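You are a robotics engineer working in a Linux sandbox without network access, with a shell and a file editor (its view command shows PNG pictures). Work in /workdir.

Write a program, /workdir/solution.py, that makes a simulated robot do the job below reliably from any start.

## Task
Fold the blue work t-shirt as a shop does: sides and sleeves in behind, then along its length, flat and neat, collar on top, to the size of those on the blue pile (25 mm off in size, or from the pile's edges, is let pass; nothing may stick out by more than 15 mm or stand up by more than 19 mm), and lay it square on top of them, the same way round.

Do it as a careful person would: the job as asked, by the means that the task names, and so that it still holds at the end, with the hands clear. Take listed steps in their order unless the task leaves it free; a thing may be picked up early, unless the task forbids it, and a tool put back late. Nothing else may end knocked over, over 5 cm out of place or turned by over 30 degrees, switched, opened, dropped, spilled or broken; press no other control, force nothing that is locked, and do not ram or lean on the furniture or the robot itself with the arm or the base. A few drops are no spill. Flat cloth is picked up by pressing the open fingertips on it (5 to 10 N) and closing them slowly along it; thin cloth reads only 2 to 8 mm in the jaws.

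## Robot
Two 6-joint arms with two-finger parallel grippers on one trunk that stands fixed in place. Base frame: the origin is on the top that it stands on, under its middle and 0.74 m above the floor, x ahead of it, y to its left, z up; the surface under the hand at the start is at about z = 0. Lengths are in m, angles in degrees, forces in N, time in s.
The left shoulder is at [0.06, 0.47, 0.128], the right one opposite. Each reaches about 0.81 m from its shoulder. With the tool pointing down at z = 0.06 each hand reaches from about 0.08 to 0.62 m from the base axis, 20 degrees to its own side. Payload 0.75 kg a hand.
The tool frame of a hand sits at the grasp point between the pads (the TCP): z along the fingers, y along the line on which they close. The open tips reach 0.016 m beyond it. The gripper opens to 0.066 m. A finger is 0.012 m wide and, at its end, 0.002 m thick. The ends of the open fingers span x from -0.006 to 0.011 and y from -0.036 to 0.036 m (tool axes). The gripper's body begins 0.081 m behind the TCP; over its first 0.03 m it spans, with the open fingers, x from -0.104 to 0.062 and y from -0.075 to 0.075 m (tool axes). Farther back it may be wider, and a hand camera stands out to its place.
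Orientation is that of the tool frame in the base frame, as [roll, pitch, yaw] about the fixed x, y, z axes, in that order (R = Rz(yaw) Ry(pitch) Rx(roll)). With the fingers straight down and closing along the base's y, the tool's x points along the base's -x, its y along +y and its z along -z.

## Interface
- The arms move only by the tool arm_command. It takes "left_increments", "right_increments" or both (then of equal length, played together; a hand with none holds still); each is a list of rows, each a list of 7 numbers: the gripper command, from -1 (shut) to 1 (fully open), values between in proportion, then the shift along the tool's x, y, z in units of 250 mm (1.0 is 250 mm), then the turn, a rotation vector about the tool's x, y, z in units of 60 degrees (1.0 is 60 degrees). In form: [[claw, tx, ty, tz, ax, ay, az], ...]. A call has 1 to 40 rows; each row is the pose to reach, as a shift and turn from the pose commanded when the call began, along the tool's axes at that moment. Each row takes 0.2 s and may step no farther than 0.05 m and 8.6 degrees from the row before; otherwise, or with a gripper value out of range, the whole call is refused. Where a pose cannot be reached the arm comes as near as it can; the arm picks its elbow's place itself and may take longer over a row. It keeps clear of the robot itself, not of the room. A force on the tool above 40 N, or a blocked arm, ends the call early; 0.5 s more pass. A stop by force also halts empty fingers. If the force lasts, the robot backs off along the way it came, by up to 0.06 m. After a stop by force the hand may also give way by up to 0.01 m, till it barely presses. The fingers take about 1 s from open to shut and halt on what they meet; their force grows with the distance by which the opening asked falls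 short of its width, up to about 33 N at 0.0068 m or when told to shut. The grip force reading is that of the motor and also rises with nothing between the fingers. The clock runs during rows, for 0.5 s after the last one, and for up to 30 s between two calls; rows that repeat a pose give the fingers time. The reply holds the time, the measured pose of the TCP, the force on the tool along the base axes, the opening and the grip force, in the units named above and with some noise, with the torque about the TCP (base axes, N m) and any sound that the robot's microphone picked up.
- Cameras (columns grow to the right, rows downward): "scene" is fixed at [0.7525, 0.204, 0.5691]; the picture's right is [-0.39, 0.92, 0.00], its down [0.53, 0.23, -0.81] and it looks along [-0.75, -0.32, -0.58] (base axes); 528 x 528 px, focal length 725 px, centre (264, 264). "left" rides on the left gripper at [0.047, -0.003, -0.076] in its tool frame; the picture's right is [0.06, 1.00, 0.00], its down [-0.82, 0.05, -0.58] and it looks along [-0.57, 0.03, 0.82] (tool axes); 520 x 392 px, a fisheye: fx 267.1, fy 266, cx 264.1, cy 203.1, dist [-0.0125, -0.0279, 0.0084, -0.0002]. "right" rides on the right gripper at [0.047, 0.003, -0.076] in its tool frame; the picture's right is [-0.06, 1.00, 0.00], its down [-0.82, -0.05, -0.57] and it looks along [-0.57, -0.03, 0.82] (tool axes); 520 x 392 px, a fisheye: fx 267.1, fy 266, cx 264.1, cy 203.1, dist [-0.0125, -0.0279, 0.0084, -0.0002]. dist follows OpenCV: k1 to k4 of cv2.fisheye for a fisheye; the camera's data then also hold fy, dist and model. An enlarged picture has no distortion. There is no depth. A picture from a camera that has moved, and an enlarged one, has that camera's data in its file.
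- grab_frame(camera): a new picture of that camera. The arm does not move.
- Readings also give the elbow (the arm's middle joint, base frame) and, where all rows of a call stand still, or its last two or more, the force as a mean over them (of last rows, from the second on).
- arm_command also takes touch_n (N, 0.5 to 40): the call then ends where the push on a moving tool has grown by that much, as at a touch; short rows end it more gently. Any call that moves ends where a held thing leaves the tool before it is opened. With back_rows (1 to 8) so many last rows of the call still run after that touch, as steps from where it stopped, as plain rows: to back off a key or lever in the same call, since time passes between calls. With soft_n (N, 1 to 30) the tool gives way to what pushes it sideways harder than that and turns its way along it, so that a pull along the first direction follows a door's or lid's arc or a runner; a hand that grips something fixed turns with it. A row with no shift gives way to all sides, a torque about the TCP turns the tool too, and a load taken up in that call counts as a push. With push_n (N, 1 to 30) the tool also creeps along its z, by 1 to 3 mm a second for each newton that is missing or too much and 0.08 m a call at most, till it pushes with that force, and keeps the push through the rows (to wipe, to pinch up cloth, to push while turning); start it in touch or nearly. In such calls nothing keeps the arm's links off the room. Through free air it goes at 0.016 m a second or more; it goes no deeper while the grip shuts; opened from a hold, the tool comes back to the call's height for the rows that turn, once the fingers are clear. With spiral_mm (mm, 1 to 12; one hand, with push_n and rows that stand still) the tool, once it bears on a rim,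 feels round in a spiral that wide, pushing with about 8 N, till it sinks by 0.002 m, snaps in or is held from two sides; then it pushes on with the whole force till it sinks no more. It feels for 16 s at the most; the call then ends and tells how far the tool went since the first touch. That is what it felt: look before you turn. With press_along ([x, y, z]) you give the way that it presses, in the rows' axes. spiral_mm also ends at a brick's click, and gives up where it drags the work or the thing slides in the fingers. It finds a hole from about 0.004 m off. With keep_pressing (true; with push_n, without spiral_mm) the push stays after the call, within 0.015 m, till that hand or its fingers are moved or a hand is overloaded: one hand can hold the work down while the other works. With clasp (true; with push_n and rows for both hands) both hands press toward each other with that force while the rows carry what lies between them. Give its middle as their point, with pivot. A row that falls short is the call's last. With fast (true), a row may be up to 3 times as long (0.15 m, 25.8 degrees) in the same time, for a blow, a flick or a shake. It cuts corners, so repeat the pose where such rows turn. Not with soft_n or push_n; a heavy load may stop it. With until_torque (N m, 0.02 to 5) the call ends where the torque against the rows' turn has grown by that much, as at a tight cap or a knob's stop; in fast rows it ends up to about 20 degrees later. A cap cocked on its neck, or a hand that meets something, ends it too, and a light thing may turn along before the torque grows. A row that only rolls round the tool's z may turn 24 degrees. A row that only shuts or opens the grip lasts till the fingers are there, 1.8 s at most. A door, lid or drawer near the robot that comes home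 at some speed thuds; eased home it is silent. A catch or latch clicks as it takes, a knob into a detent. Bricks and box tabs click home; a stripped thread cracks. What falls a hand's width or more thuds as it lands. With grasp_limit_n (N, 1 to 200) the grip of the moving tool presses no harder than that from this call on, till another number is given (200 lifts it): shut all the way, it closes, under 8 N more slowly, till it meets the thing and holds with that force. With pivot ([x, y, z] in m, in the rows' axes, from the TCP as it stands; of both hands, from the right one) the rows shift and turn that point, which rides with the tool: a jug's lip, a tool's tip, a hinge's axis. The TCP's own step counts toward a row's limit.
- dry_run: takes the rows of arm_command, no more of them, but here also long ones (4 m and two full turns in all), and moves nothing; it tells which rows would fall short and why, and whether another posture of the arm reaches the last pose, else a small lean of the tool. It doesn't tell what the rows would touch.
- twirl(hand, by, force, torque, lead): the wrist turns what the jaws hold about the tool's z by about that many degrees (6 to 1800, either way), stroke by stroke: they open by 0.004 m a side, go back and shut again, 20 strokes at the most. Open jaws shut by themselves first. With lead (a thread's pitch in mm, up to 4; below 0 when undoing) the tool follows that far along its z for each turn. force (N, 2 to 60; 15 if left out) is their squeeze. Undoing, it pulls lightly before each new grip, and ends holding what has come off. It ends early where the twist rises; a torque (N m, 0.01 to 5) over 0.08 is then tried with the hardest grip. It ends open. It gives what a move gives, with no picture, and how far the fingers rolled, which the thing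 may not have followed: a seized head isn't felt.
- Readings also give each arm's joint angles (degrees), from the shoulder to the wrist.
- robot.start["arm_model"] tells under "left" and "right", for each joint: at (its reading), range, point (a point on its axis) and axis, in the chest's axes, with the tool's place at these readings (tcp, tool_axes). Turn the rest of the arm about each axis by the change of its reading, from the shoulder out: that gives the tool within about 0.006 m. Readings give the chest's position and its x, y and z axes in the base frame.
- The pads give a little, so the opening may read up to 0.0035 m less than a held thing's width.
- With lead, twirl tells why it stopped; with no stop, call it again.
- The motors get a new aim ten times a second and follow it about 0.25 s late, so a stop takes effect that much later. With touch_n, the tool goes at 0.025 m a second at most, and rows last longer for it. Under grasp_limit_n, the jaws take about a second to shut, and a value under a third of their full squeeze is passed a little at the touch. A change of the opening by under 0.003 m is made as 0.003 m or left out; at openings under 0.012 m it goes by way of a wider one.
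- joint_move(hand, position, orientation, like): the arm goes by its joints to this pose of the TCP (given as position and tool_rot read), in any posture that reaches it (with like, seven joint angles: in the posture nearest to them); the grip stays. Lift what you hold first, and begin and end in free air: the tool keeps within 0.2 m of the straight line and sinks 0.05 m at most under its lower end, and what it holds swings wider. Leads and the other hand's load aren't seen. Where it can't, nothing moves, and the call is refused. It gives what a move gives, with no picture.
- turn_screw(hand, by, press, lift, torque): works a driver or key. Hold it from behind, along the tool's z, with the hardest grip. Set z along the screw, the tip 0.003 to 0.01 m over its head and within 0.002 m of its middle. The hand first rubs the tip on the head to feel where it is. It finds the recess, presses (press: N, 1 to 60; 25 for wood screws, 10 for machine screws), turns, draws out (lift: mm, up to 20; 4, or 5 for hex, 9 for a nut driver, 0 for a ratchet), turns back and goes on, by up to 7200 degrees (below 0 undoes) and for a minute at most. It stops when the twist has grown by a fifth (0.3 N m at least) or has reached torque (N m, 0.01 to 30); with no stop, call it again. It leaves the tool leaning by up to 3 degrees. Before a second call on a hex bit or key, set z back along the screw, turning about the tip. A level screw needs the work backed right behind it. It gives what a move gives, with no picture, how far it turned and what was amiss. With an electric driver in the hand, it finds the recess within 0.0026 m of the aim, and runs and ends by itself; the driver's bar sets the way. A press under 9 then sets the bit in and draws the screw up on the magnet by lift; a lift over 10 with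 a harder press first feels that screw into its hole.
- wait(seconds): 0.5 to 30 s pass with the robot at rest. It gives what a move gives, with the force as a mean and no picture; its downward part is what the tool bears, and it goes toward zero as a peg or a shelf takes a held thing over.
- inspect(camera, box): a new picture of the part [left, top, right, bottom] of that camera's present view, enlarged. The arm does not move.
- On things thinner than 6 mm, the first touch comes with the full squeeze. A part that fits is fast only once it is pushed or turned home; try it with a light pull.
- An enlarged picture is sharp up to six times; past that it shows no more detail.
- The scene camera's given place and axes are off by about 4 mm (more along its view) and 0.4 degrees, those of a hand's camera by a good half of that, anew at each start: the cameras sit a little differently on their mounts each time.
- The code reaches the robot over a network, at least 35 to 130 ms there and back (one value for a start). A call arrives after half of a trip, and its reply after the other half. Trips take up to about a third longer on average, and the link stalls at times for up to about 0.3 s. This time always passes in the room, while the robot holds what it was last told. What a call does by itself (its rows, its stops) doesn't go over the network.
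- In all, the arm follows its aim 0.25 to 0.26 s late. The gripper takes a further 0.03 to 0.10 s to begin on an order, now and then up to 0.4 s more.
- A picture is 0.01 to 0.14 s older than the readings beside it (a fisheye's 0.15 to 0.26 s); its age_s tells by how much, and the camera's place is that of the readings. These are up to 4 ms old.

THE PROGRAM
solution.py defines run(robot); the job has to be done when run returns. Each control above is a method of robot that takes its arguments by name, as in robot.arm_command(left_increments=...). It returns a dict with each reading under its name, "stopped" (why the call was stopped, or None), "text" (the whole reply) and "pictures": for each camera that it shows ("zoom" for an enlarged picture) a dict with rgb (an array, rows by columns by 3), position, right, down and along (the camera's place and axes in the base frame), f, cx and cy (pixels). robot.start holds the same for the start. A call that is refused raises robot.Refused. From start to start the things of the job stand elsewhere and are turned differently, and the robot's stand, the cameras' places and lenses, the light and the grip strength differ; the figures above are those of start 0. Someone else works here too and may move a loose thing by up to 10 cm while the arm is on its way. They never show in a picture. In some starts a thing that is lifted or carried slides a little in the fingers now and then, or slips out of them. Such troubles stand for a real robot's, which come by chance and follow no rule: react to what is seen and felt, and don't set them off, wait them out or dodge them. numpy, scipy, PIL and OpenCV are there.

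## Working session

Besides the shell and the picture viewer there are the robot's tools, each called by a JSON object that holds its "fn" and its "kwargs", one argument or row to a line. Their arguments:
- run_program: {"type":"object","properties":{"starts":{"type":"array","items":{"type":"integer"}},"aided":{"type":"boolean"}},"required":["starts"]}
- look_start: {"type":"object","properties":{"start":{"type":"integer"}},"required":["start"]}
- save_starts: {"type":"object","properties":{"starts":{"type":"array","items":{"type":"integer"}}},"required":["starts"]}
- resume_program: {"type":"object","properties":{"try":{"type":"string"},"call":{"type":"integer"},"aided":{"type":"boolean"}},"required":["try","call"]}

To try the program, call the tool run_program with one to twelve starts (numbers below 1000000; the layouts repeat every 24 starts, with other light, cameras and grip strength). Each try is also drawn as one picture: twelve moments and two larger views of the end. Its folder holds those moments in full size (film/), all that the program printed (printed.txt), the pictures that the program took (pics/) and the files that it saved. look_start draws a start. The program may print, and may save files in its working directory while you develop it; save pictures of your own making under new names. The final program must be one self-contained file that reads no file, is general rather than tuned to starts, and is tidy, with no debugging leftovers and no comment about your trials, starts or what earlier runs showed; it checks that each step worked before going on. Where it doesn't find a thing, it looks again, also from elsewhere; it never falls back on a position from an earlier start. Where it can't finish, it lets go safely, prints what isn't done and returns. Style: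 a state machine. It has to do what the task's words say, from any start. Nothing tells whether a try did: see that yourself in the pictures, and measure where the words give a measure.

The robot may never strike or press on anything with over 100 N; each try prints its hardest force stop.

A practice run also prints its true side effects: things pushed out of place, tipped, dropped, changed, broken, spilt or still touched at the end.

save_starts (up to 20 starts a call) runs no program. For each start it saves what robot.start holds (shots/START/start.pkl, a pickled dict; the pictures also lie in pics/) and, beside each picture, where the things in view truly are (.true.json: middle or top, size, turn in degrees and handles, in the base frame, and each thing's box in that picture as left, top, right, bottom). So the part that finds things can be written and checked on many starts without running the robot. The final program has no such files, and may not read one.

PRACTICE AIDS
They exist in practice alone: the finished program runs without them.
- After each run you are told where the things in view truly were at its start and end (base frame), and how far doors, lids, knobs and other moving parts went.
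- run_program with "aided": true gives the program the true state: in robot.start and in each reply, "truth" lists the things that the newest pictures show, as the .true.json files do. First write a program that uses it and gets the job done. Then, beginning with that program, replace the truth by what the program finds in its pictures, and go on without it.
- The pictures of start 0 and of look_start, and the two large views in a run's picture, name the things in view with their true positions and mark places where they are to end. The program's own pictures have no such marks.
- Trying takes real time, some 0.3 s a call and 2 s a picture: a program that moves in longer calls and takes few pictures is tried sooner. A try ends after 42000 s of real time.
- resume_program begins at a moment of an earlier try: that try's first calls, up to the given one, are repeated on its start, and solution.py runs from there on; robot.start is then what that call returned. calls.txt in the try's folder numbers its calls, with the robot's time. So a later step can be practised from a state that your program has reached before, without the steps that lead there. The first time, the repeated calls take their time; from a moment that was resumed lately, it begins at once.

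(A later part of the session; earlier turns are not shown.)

View /workdir/viz/s2.png

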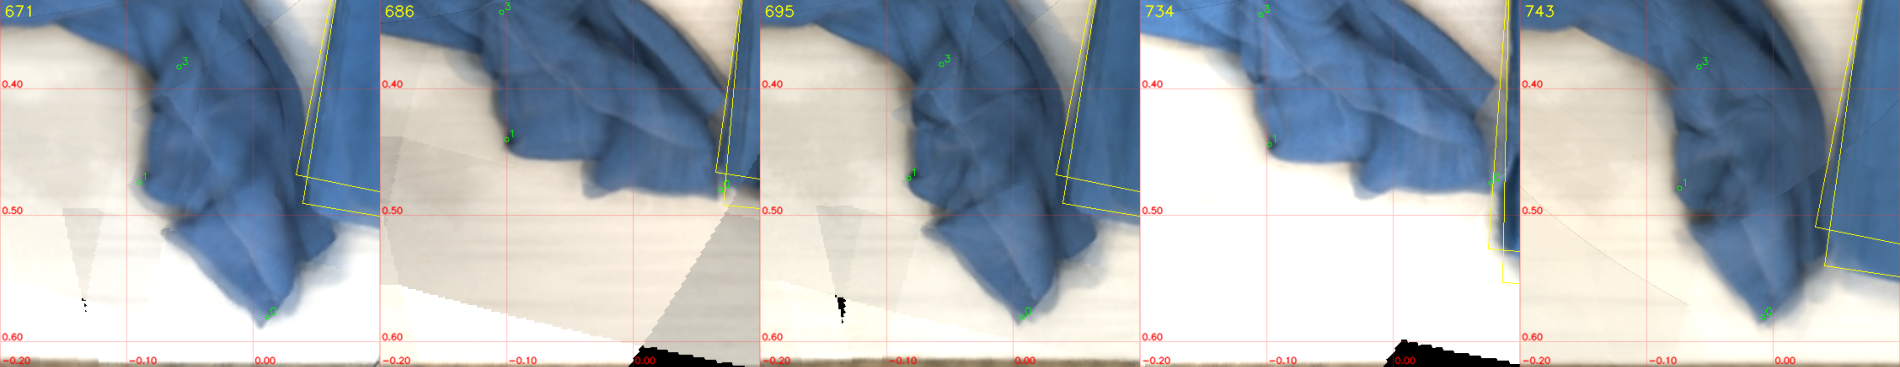

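View /workdir/viz/s.png

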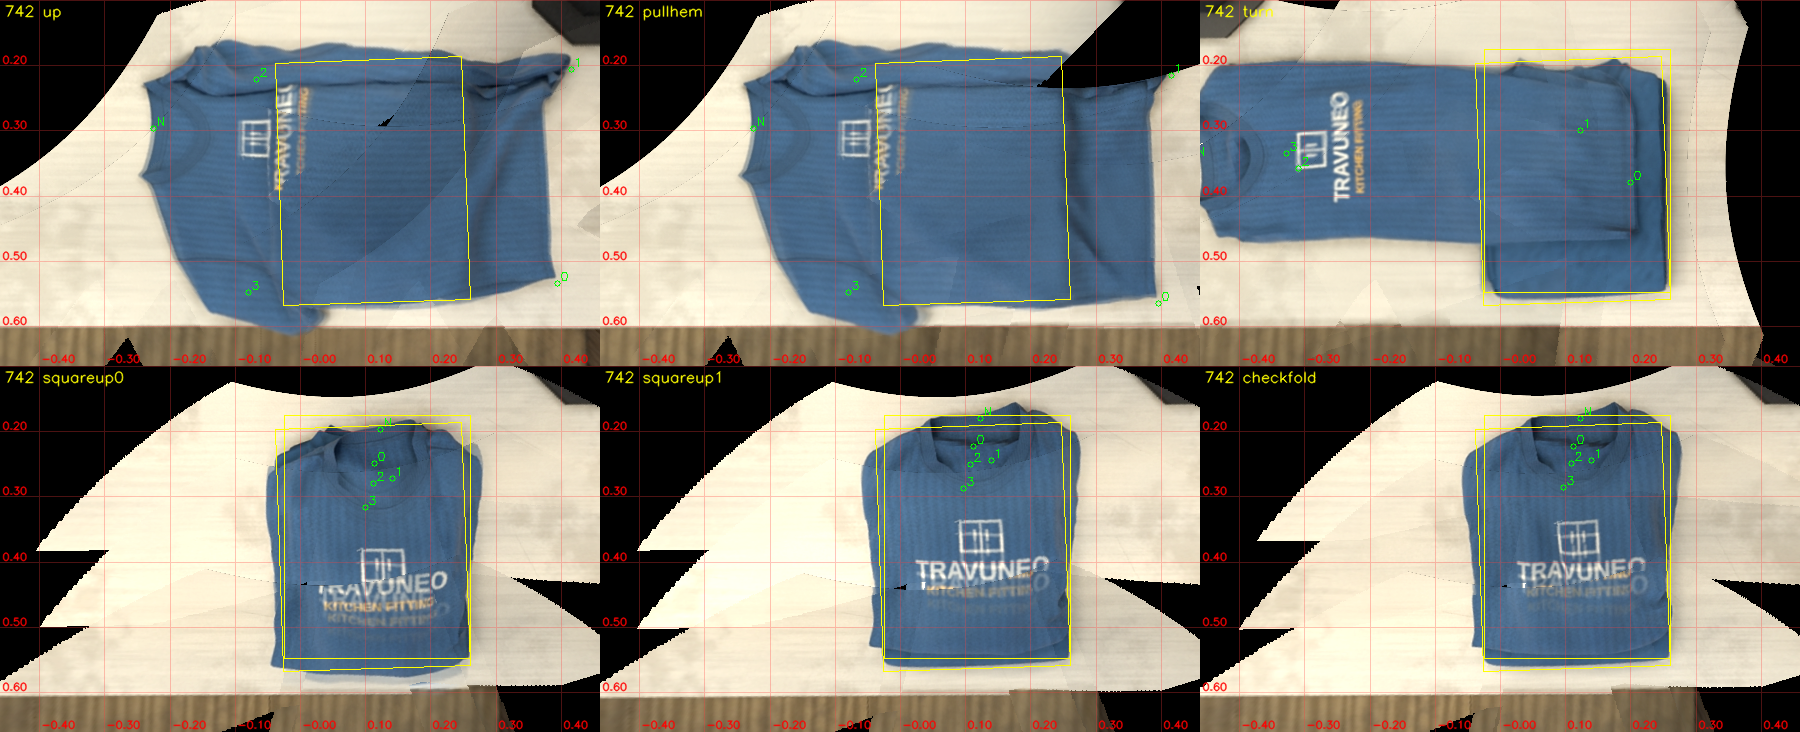

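```bash
cd /workdir && wc -l dev/core.py dev/find.py dev/motion.py dev/job.py solution.py && cat dev/job.py
```

```text
   374 dev/core.py
   338 dev/find.py
   313 dev/motion.py
   513 dev/job.py
  1562 solution.py
  3100 total
from motion import *


# ----------------------------------------------------------------- looking

def area(x_range, y_range):
    return Grid(x_range, y_range, 0.025).xy.reshape(-1, 2)


def around(points, margin):
    return area(*zip(np.min(points, 0) - margin, np.max(points, 0) + margin))


class Scout:
    """Looks at parts of the table with the hand cameras."""

    SURVEY = ((0.27, 0.38, 0.33, 20, 0), (0.38, 0.22, 0.27, 75, 0), (0.24, 0.20, 0.32, -15, 0),
              (0.26, 0.22, 0.18, -50, 24), (0.42, 0.18, 0.20, -125, 0), (0.32, 0.23, 0.40, -100, 0),
              (0.44, 0.40, 0.26, -85, 0), (0.48, 0.40, 0.17, -150, 0), (0.32, 0.40, 0.40, -55, 0),
              (0.46, 0.40, 0.24, 100, 0))

    def __init__(self, hands):
        self.hands = hands
        self.y_range = -0.45, 0.45

    def survey(self, higher):
        """Views of the whole table from many postures of both arms."""
        views = []
        for x, y, z, yaw, lean in self.SURVEY:
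            self.hands.move({hand: arm.reaching((x, -arm.sign * y, z + higher), -arm.sign * yaw, least=lean)
                             for hand, arm in self.hands.arm.items()}, rest=1, openings=dict.fromkeys(HANDS, OPEN))
            views += [self.hands.look(hand) for hand in HANDS]
        return views

    def pass_over(self, hand, places):
        """Views from straight above each of the places."""
        views, yaw = [], heading(places[-1] - places[0])
        for xy in places:
            self.hands.move({hand: self.hands.arm[hand].reaching(at(xy, 0.23), yaw, spare=8)},
                            rest=1, openings={hand: OPEN})
            views.append(self.hands.look(hand))
        return views

    def scan(self, points, height):
        """Views that show the points from nearly above, taken with the free hands side by side."""
        stands = [(hand, at(xy, height), yaw) for hand in self.hands.free() for arm in [self.hands.arm[hand]]
                  for xy in Grid((0.22, 0.53), (-0.6, 0.61), 0.06).xy.reshape(-1, 2) for yaw in (-90, -45, 0, 45, 90)
                  if self.y_range[0] < xy[1] < self.y_range[1] and xy[1] * arm.sign < 0.1 and arm.radius(xy) > 0.25
                  and arm.room(at(xy, height + 0.016), tool(yaw)) > 11]
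        shown = np.array([self._shows(tip, yaw, points) for _, tip, yaw in stands])
        views, unseen = [], shown.any(0)
        while True:
            stop = {hand: (self.hands.tip(hand), None) for hand in HANDS if self.hands.holds(hand)}
            seconds = np.array([2 + max(norm(tip - self.hands.tip(hand)) / 0.24,
                                        abs(yaw - heading(-self.hands.pose(hand)[1][:, 0])) / 42)
                                for hand, tip, yaw in stands])
            looking = {}
            while len(stop) < len(HANDS):
                gain = (shown & unseen).sum(1) * [self._fits(hand, tip, stop) for hand, tip, _ in stands]
                best = int((gain / seconds).argmax())
                if gain[best] <= 0.03 * len(points):
                    break
                hand, tip, yaw = stands[best]
                stop[hand] = looking[hand] = tip, tool(yaw)
                unseen &= ~shown[best]
            if not looking:
                return views
            aside = {hand: self.hands.parked(hand) for hand in HANDS
                     if hand not in stop and not self._fits(hand, self.hands.tip(hand), stop)}
            self.hands.move({**looking, **aside}, rest=1, openings=dict.fromkeys(looking, OPEN))
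            views += [self.hands.look(hand) for hand in looking]

    def _fits(self, hand, tip, others):
        return hand not in others and all(self.hands.arm[hand].sign * (place[1] - tip[1]) > 0.29
                                          for place, _ in others.values())

    @staticmethod
    def _shows(tip, yaw, points):
        """The points that lie in the band beneath the camera or in the gap between the fingers."""
        ahead, aside = ((points - tip[:2] + 0.047 * direction(yaw)) @ rot_z(yaw)[:2, :2]).T / (tip[2] + 0.08)
        return (ahead > -0.07) & ((ahead < 0.42) & (np.abs(aside) < 0.85) | (ahead < 0.8) & (np.abs(aside) < 0.22))

    def find(self, what, finder, points):
        """Runs a finder on views of the points; looks again from other heights and more widely."""
        for height, margin in ((0.29, 0), (0.33, 0.08), (0.22, 0.2)):
            found = finder(self.scan(around(points, margin) if margin else points, height))
            if found is not None:
                return found
        raise Failed(f"{what} was not found")


# --------------------------------------------------------------------- job

class Job:
    """The state machine. Each state does one step, checks it and returns the next state."""

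    # Where the pile stands during the work, and where the strip lies: the shirt with its sides folded in.
    WORK_X, WORK_Y = (0.355, 0.375), 0.122
    STRIP_NEAR_X, STRIP_HEM_Y = 0.18, 0.205
    # The hands hold the cross fold this far from its middle, and lean by this much more to keep the sides in.
    HALF_GRIP, TWIST = 0.065, 9
    ELBOW_ROOM = 0.049  # a wall may stand beside the table
    # The hanging strip's way to the pile's collar end: x, y, z and the part of the quarter turn that is still to go.
    SWING = ((0.285, -0.03, 0.36, 0.8), (0.26, -0.01, 0.40, 0.64), (0.24, 0.0, 0.41, 0.44), (0.205, 0.02, 0.41, 0.22),
             (0.17, 0.05, 0.39, 0.0))

    def __init__(self, robot):
        self.hands = Hands(robot)
        self.arm = self.hands.arm
        self.scout = Scout(self.hands)
        self.pile = self.home = self.print_place = None
        self.shoulder = self.corner = self.heap = self.flat = self.strip = self.packet = None
        self.corner_in_fingers = self.fold_in_fingers = 0.0
< truncated lines 176-303 >
...des

    def pull_hem(self):
        """Slides the far hem corner outward to draw a pleat out of the hem."""
        points = self.flat.outline.points
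        start = points[self.flat.corner] + 0.014 * self.flat.outline.inward(points[self.flat.corner], 0.025)
        self.hands.make_way(LEFT, [start])
        self.hands.slide(LEFT, start, start + self.flat.pleat * (self.flat.outward + 0.1 * self.flat.down), 0.013)
        self.find_flat(area((0.28, 0.62), (points[:, 1].min() - 0.06, points[:, 1].max() + 0.06)))
        return self.pull_hem if self.flat.pleat > 0.028 and not self.retries else self.fold_sides

    def fold_sides(self):
        """Hangs the shirt along the far side's fold, then lays it back and forth so the near side goes under."""
        shoulder, hem = self.flat.fold_line(STRIP_WIDTH)
        down = unit(hem - shoulder)
        shoulder, hem, yaw = shoulder + 0.015 * down, hem - 0.015 * down, heading(down)
        note(self, "side", shoulder, hem)
        self.hands.pinch({LEFT: (hem, self.arm[LEFT].reaching(at(hem, 0), yaw - 180, yaw - 180, spare=26)[1]),
                          RIGHT: (shoulder, self.arm[RIGHT].reaching(at(shoulder, 0), yaw, yaw)[1])}, opening=0.045)
        span, width, near, hem_y = SHOULDER_TO_HEM - 0.024, STRIP_WIDTH, self.STRIP_NEAR_X, self.STRIP_HEM_Y

        def stop(x, z, left=(0.0, 0.0), slack=0.0, y=hem_y):
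            return {LEFT: self.arm[LEFT].reaching((x + left[0], y - slack / 2, z + left[1]), -90),
                    RIGHT: self.arm[RIGHT].reaching((x, y - span + slack / 2, z), 90)}

        if not self.hands.lifts(stop(0.45, 0.13, slack=0.03, y=hem[1]), step=0.04):
            self.hands.release(*HANDS)
            self.find_flat(around([shoulder, hem], 0.14))
            return self.fold_sides
        self.hands.carry(stop(0.39, 0.35, slack=0.01, y=hem[1] - 0.02), stop(0.37, 0.53, y=hem[1] - 0.07),
                         stop(0.37, 0.53), step=0.04, rest=2)
        note(self, "hang2")
        self.hands.carry(stop(0.37, 0.46, (0, 0.015)), stop(near, width + 0.016, (0.01, 0.013)), step=0.03, rest=2)
        note(self, "turn")
        far, on_pile = near + width + 0.001, (-0.005, PILE_HEIGHT)
        self.hands.carry(stop(near + 0.56 * width, 0.605 * width, (0, 0.025)), stop(far, 0.04, on_pile),
                         stop(far + 0.013, 0.014, on_pile, 0.025), step=0.03)
        self.hands.grip(dict.fromkeys(HANDS, 0.03))
        self.hands.move(stop(far + 0.025, 0.13, on_pile, 0.01))
        self.find_strip(area((0.15, 0.59), (hem_y - span - 0.08, self.pile.centre[1] + 0.19)))
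        return self.take_fold

    def take_fold(self):
        """Pinches all layers of the strip near both ends of the fold across it."""
        middle, across = self.cross_fold()
        half = self.HALF_GRIP
        note(self, "strip", vars(self.strip), vars(self.pile), middle)
        grips = {hand: (tip[:2], axes) for hand, (tip, axes) in self.pair(middle, half, across, 0.0).items()}
        self.hands.move(self.pair(middle, half + 0.02, across, 0.16))
        pressed = self.hands.pinch(grips, floor=ON_TABLE, opening=OPEN, force=13, firm=21)
        self.hands.carry(self.pair(middle, half, across, 0.07), step=0.02)
        note(self, "lifted")
        thin = [hand for hand in HANDS if self.hands.opening(hand) < 0.0048]
        if thin:
            self.hands.take_ridge(pressed, thin)
        self.fold_in_fingers = 0.04 if thin else 0.015
        return self.lay_on_pile

    def lay_on_pile(self):
        """Hangs the strip from the fold, turns it, and draws it onto the pile with the collar trailing."""
        middle, across = self.cross_fold()
        half = norm((self.hands.tip(LEFT) - self.hands.tip(RIGHT))[:2]) / 2 + 0.003
        line = self.pile.heading + 90

        def over_pile(before_fold, z, trail=0, aside=0.0):
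            return self.pair(self.pile.point(self.pile.length / 2 - before_fold, aside), half, line,
                             PILE_HEIGHT + z, self.TWIST, trail)

        self.hands.carry(self.pair(middle, half - 0.0015, across, 0.15),
                         self.pair(middle + [-0.012, 0.01], half, across - 5, 0.27, self.TWIST / 2),
                         *(self.pair((x, y), half, line + (across - line) * left, z, self.TWIST)
                           for x, y, z, left in self.SWING),
                         over_pile(0.39, 0.33, 18, -0.03), over_pile(0.4, 0.313, 26), step=0.035, rest=2)
        note(self, "hang3")
        self.hands.carry(over_pile(0.4, 0.282, 28), over_pile(0.37, 0.25, 28), over_pile(0.205, 0.13, 4), step=0.03)
        note(self, "mid")
        self.hands.carry(over_pile(self.fold_in_fingers + 0.018, 0.025), over_pile(self.fold_in_fingers, 0.012),
                         step=0.03, rest=1)
        note(self, "down")
        self.hands.grip(dict.fromkeys(HANDS, 0.024))
        self.hands.move(over_pile(-0.015, 0.03), over_pile(-0.022, 0.05), over_pile(0.0, 0.1), step=0.03)
        note(self, "laid")
        return self.smooth

    def smooth(self):
        """Presses the fold and the side edges flat, then strokes the front out from its middle."""
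        end, side = self.pile.length / 2 - 0.018, self.pile.width / 2 - 0.022
        pats = [self.on_shirt(end, left, 2 * side / 3) for left in (side / 3, -side / 3)]
        pats += [self.on_shirt(end - back, 0, side) for back in (0.26, 0.17, 0.08)]
        strokes = [[self.on_shirt(end - back, 0, half, 4) for half in (0.068, 0.083)] for back in (0.09, 0.17, 0.25)]
        self.hands.pat(pats, SHIRT_TOP)
        self.hands.stroke(strokes, SHIRT_TOP, force=7)
        note(self, "patted")
        return self.square_up

    def square_up(self):
        """Slides the shirt under pressed finger tips where it lies off the pile; it follows them with some play."""
        self.find_packet()
        along, aside = -self.packet.shift
        note(self, "packet", dict(vars(self.packet), pile=self.pile.centre))
        if self.retries == 3 or abs(along) < 0.013 and abs(aside) < 0.005 + 0.002 * self.retries:
            return self.flatten
        self.hands.move(self.pair(self.pile.centre, 0.15, 90, 0.2))
        if abs(along) >= 0.013:
            middle, half = 0.02 + 0.08 * np.sign(along), np.sign(along) * min(0.55 * abs(along) + 0.009, 0.032)
            stroke = self.on_shirt(middle - half, 0, 0.078), self.on_shirt(middle + half, 0, 0.091)
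        else:
            half = np.sign(aside) * min(0.65 * abs(aside) + 0.0045, 0.025)
            stroke = self.on_shirt(-0.1, -half, 0.082), self.on_shirt(-0.1, half, 0.086)
        self.hands.stroke([stroke], SHIRT_TOP, force=5)
        return self.square_up

    def flatten(self):
        """Pats down the rolls at the sides, and the middle, where the sleeves lie on each other."""
        self.hands.move(self.pair(self.pile.centre, 0.15, 90, 0.2))
        self.hands.pat([self.on_shirt(along, 0, self.pile.width / 2 - 0.03 - 0.05 * along)
                        for along in (0.135, 0.075, 0.015, -0.045)], SHIRT_TOP)
        note(self, "rolls")
        self.clear_right_hand()
        spots = [self.pile.point(along, 0) for along in (-0.06, -0.095, -0.02, 0.03, 0.085)]
        spots += [self.pile.point(along, left) for along in (0.055, -0.005, -0.065) for left in (-0.03, 0.03)]
        self.hands.pat([{LEFT: (xy, self.arm[LEFT].reaching(at(xy, SHIRT_TOP), -90, spare=26)[1])} for xy in spots],
                       SHIRT_TOP)
        return self.check_fold

    def check_fold(self):
        """Compares the shirt's size, its edges and the place of its print with those of the pile."""
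        self.find_packet()
        packet = self.packet
        note(self, "final", dict(vars(packet), pile=self.pile.centre))
        print(f"The shirt measures {packet.size[0] * 1000:.0f} x {packet.size[1] * 1000:.0f} mm; its edges lie up to "
              f"{packet.off_edges * 1000:.0f} mm and its print {packet.off_print * 1000:.0f} mm from the pile's.")
        if max(packet.off_edges, packet.off_print) > TOLERANCE:
            self.undone.insert(1, "getting the shirt square on the pile")
        if packet.off_size > TOLERANCE:
            self.undone.insert(1, "folding the shirt to the pile's size")
        del self.undone[0]
        return self.return_pile

    def return_pile(self):
        """Pushes the pile back to where it was."""
        steer = np.clip(heading(self.home.centre - self.pile.centre) - 88, -4, min(8, self.home.heading + 16))
        goal = self.clear_of_foot(self.home.moved(self.home.centre, steer))
        for _ in range(7):
            self.push_pile(goal, 0.04)
            self.find_pile(ON_SHIRT)
            if norm(self.pile.centre - self.home.centre) < 0.033 and abs(self.pile.heading - self.home.heading) < 22:
                note(self, "end")
                self.undone.pop()
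                return None
        raise Failed("the pile could not be pushed back to its place")

    # Poses of the hands

    def both(self, left, right):
        return {LEFT: self.arm[LEFT].reaching(left), RIGHT: self.arm[RIGHT].reaching(right)}

    def cross_fold(self):
        """The middle and the heading of the fold across the strip."""
        return self.strip.point(self.pile.length / 2 + 0.018, 0), self.strip.heading + 90

    def pair(self, middle, half, line, z, twist=0.0, trail=0.0):
        """Both hands on a fold, leaning away from each other; they roll about it by `trail`, or as reach takes."""
        rolls = [Rotation.from_rotvec(at(direction(line), 0) * roll, degrees=True).as_matrix()
                 for roll in sorted(range(-60 if middle[0] > 0.22 else -6, 61, 2), key=lambda roll: abs(roll - trail))]
        poses = {}
        for hand, inward, tilt in ((LEFT, line - 180, 26), (RIGHT, line, 24)):
            arm, tip = self.arm[hand], at(middle - half * direction(inward), z)
            options = [roll @ tool(inward, tilt + twist, inward) for roll in rolls]
            options.sort(key=lambda axes: max(arm.elbow_out(tip, axes), self.ELBOW_ROOM))
            poses[hand] = arm.first_in_reach(tip, options, 8)
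        return poses

    def on_shirt(self, along, left, half, twist=0.0):
        """Spots for both hands side by side on the pile."""
        poses = self.pair(self.pile.point(along, left), half, self.pile.heading + 90, 0.125, twist)
        return {hand: (tip[:2], axes) for hand, (tip, axes) in poses.items()}

    def clear_right_hand(self):
        """Lifts the right hand away if it is over the pile."""
        if self.pile.gap(self.hands.tip(RIGHT)[:2]) < 0.1:
            self.hands.move(self.pair(self.pile.point(-0.08, 0), 0.12, 90, 0.2))
            self.hands.park(RIGHT)

    @staticmethod
    def resting_place(pile):
        return pile.point(-0.04, 0.01)

    def escort(self, pile):
        """Where the right hand holds the shoulder, with some slack, while the hem corner rests on the pile."""
        corner = self.resting_place(pile)
        y = np.clip(corner[1] - 0.48, -0.4, 0.09)
        rise = np.sqrt(max((SHOULDER_TO_CORNER - 0.07) ** 2 - (corner[1] - y) ** 2, 0.01))
        return {RIGHT: self.arm[RIGHT].reaching((0.35, y, PILE_HEIGHT + min(rise, 0.36)))}

    def clear_of_foot(self, box):
        """The box, moved ahead as far as it takes to stay off the left arm's foot."""
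        def room(box):
            whole = box.length / 2 + 0.03, box.width / 2 + 0.01
            return norm(np.maximum(np.abs(box.own(self.arm[LEFT].shoulder[:2])) - whole, 0))

        while room(box) < min(room(self.home) + 0.01, 0.11):
            box = box.moved(box.centre + [0.002, 0], box.heading)
        return box

    def push_pile(self, goal, *how):
        """One push toward a goal, on a way that keeps clear of the left arm's foot."""
        way = goal.centre - self.pile.centre
        way *= min(1, Push.LONGEST / norm(way))
        for part in (0.4, 0.6, 0.8, 1.0):
            passing = goal.moved(self.pile.centre + way * part, self.pile.heading * (1 - part) + goal.heading * part)
            way[0] += (self.clear_of_foot(passing).centre[0] - passing.centre[0]) / part
        note(self, "push", self.pile.centre, self.pile.heading, self.pile.centre + way, goal.heading)
        self.pile = self.hands.push(self.pile, goal.moved(self.pile.centre + way, goal.heading), *how)
        note(self, "plan", self.pile.centre, self.pile.heading)

    # Finding things again

    def read_heap(self, chart):
        self.heap = largest_cloth(chart, self.pile)
        ends = self.heap and ends_of_heap(self.heap)
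        if ends:
            self.shoulder, self.corner = ends
        return ends

    def find_ends(self, shoulder, corner):
        def finder(views):
            heap = largest_cloth(Chart(views, ON_TABLE), self.pile)
            ends = heap and [nearest_corner(heap, point, 0.06) for point in (shoulder, corner)]
            return (heap, *ends) if ends and all(end is not None for end in ends) else None

        points = around([shoulder, corner], 0.1)
        self.heap, self.shoulder, self.corner = self.scout.find("the shirt's shoulder or corner", finder, points)

    def find_flat(self, points):
        def finder(views):
            outline = largest_cloth(Chart(views, ON_TABLE))
            flat = outline and FlatShirt(outline)
            return flat if flat and flat.is_spread() else None

        self.flat = self.scout.find("a spread shirt", finder, points)

    def find_strip(self, points):
        def finder(views):
            strip = find_strip(Chart(views, ON_TABLE), self.pile)
            if strip is not None:
                whole = Box(strip.point((NECK_TO_CORNER - strip.length) / 2, 0), strip.heading, NECK_TO_CORNER,
                            strip.width)
                self.pile = track_box(Chart(views, ON_PILE), self.pile, whole) or self.pile
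            return strip

        self.strip = self.scout.find("the shirt with its sides folded in", finder, points)
        self.pile = self.pile.moved(self.pile.point(0, -0.004), self.pile.heading + 1.9)  # its top shirt, after pushes

    def find_packet(self):
        """Seen from over the pile's middle, the shirt hides the edges of those beneath it."""
        def finder(more):
            return find_packet(views[::-1] + more, self.pile, self.print_place)

        self.clear_right_hand()
        views = self.scout.pass_over(LEFT, [self.pile.point(along, 0) for along in (-0.13, -0.01, 0.12)])
        self.packet = finder([]) or self.scout.find("the folded shirt", finder, around(self.pile.corners(), 0.04))
        self.pile = self.packet.pile

    def find_pile(self, height=ON_PILE):
        ends = [self.pile.point(along, left) for along in np.linspace(0.4, 1.15, 5) * self.pile.length / 2
                for left in np.linspace(-1.15, 1.15, 7) * self.pile.width / 2]
        self.pile = self.scout.find("the pile", lambda views: track_box(Chart(views, height), self.pile),
                                    np.array(ends))


def run(robot):
    Job(robot).run()
```

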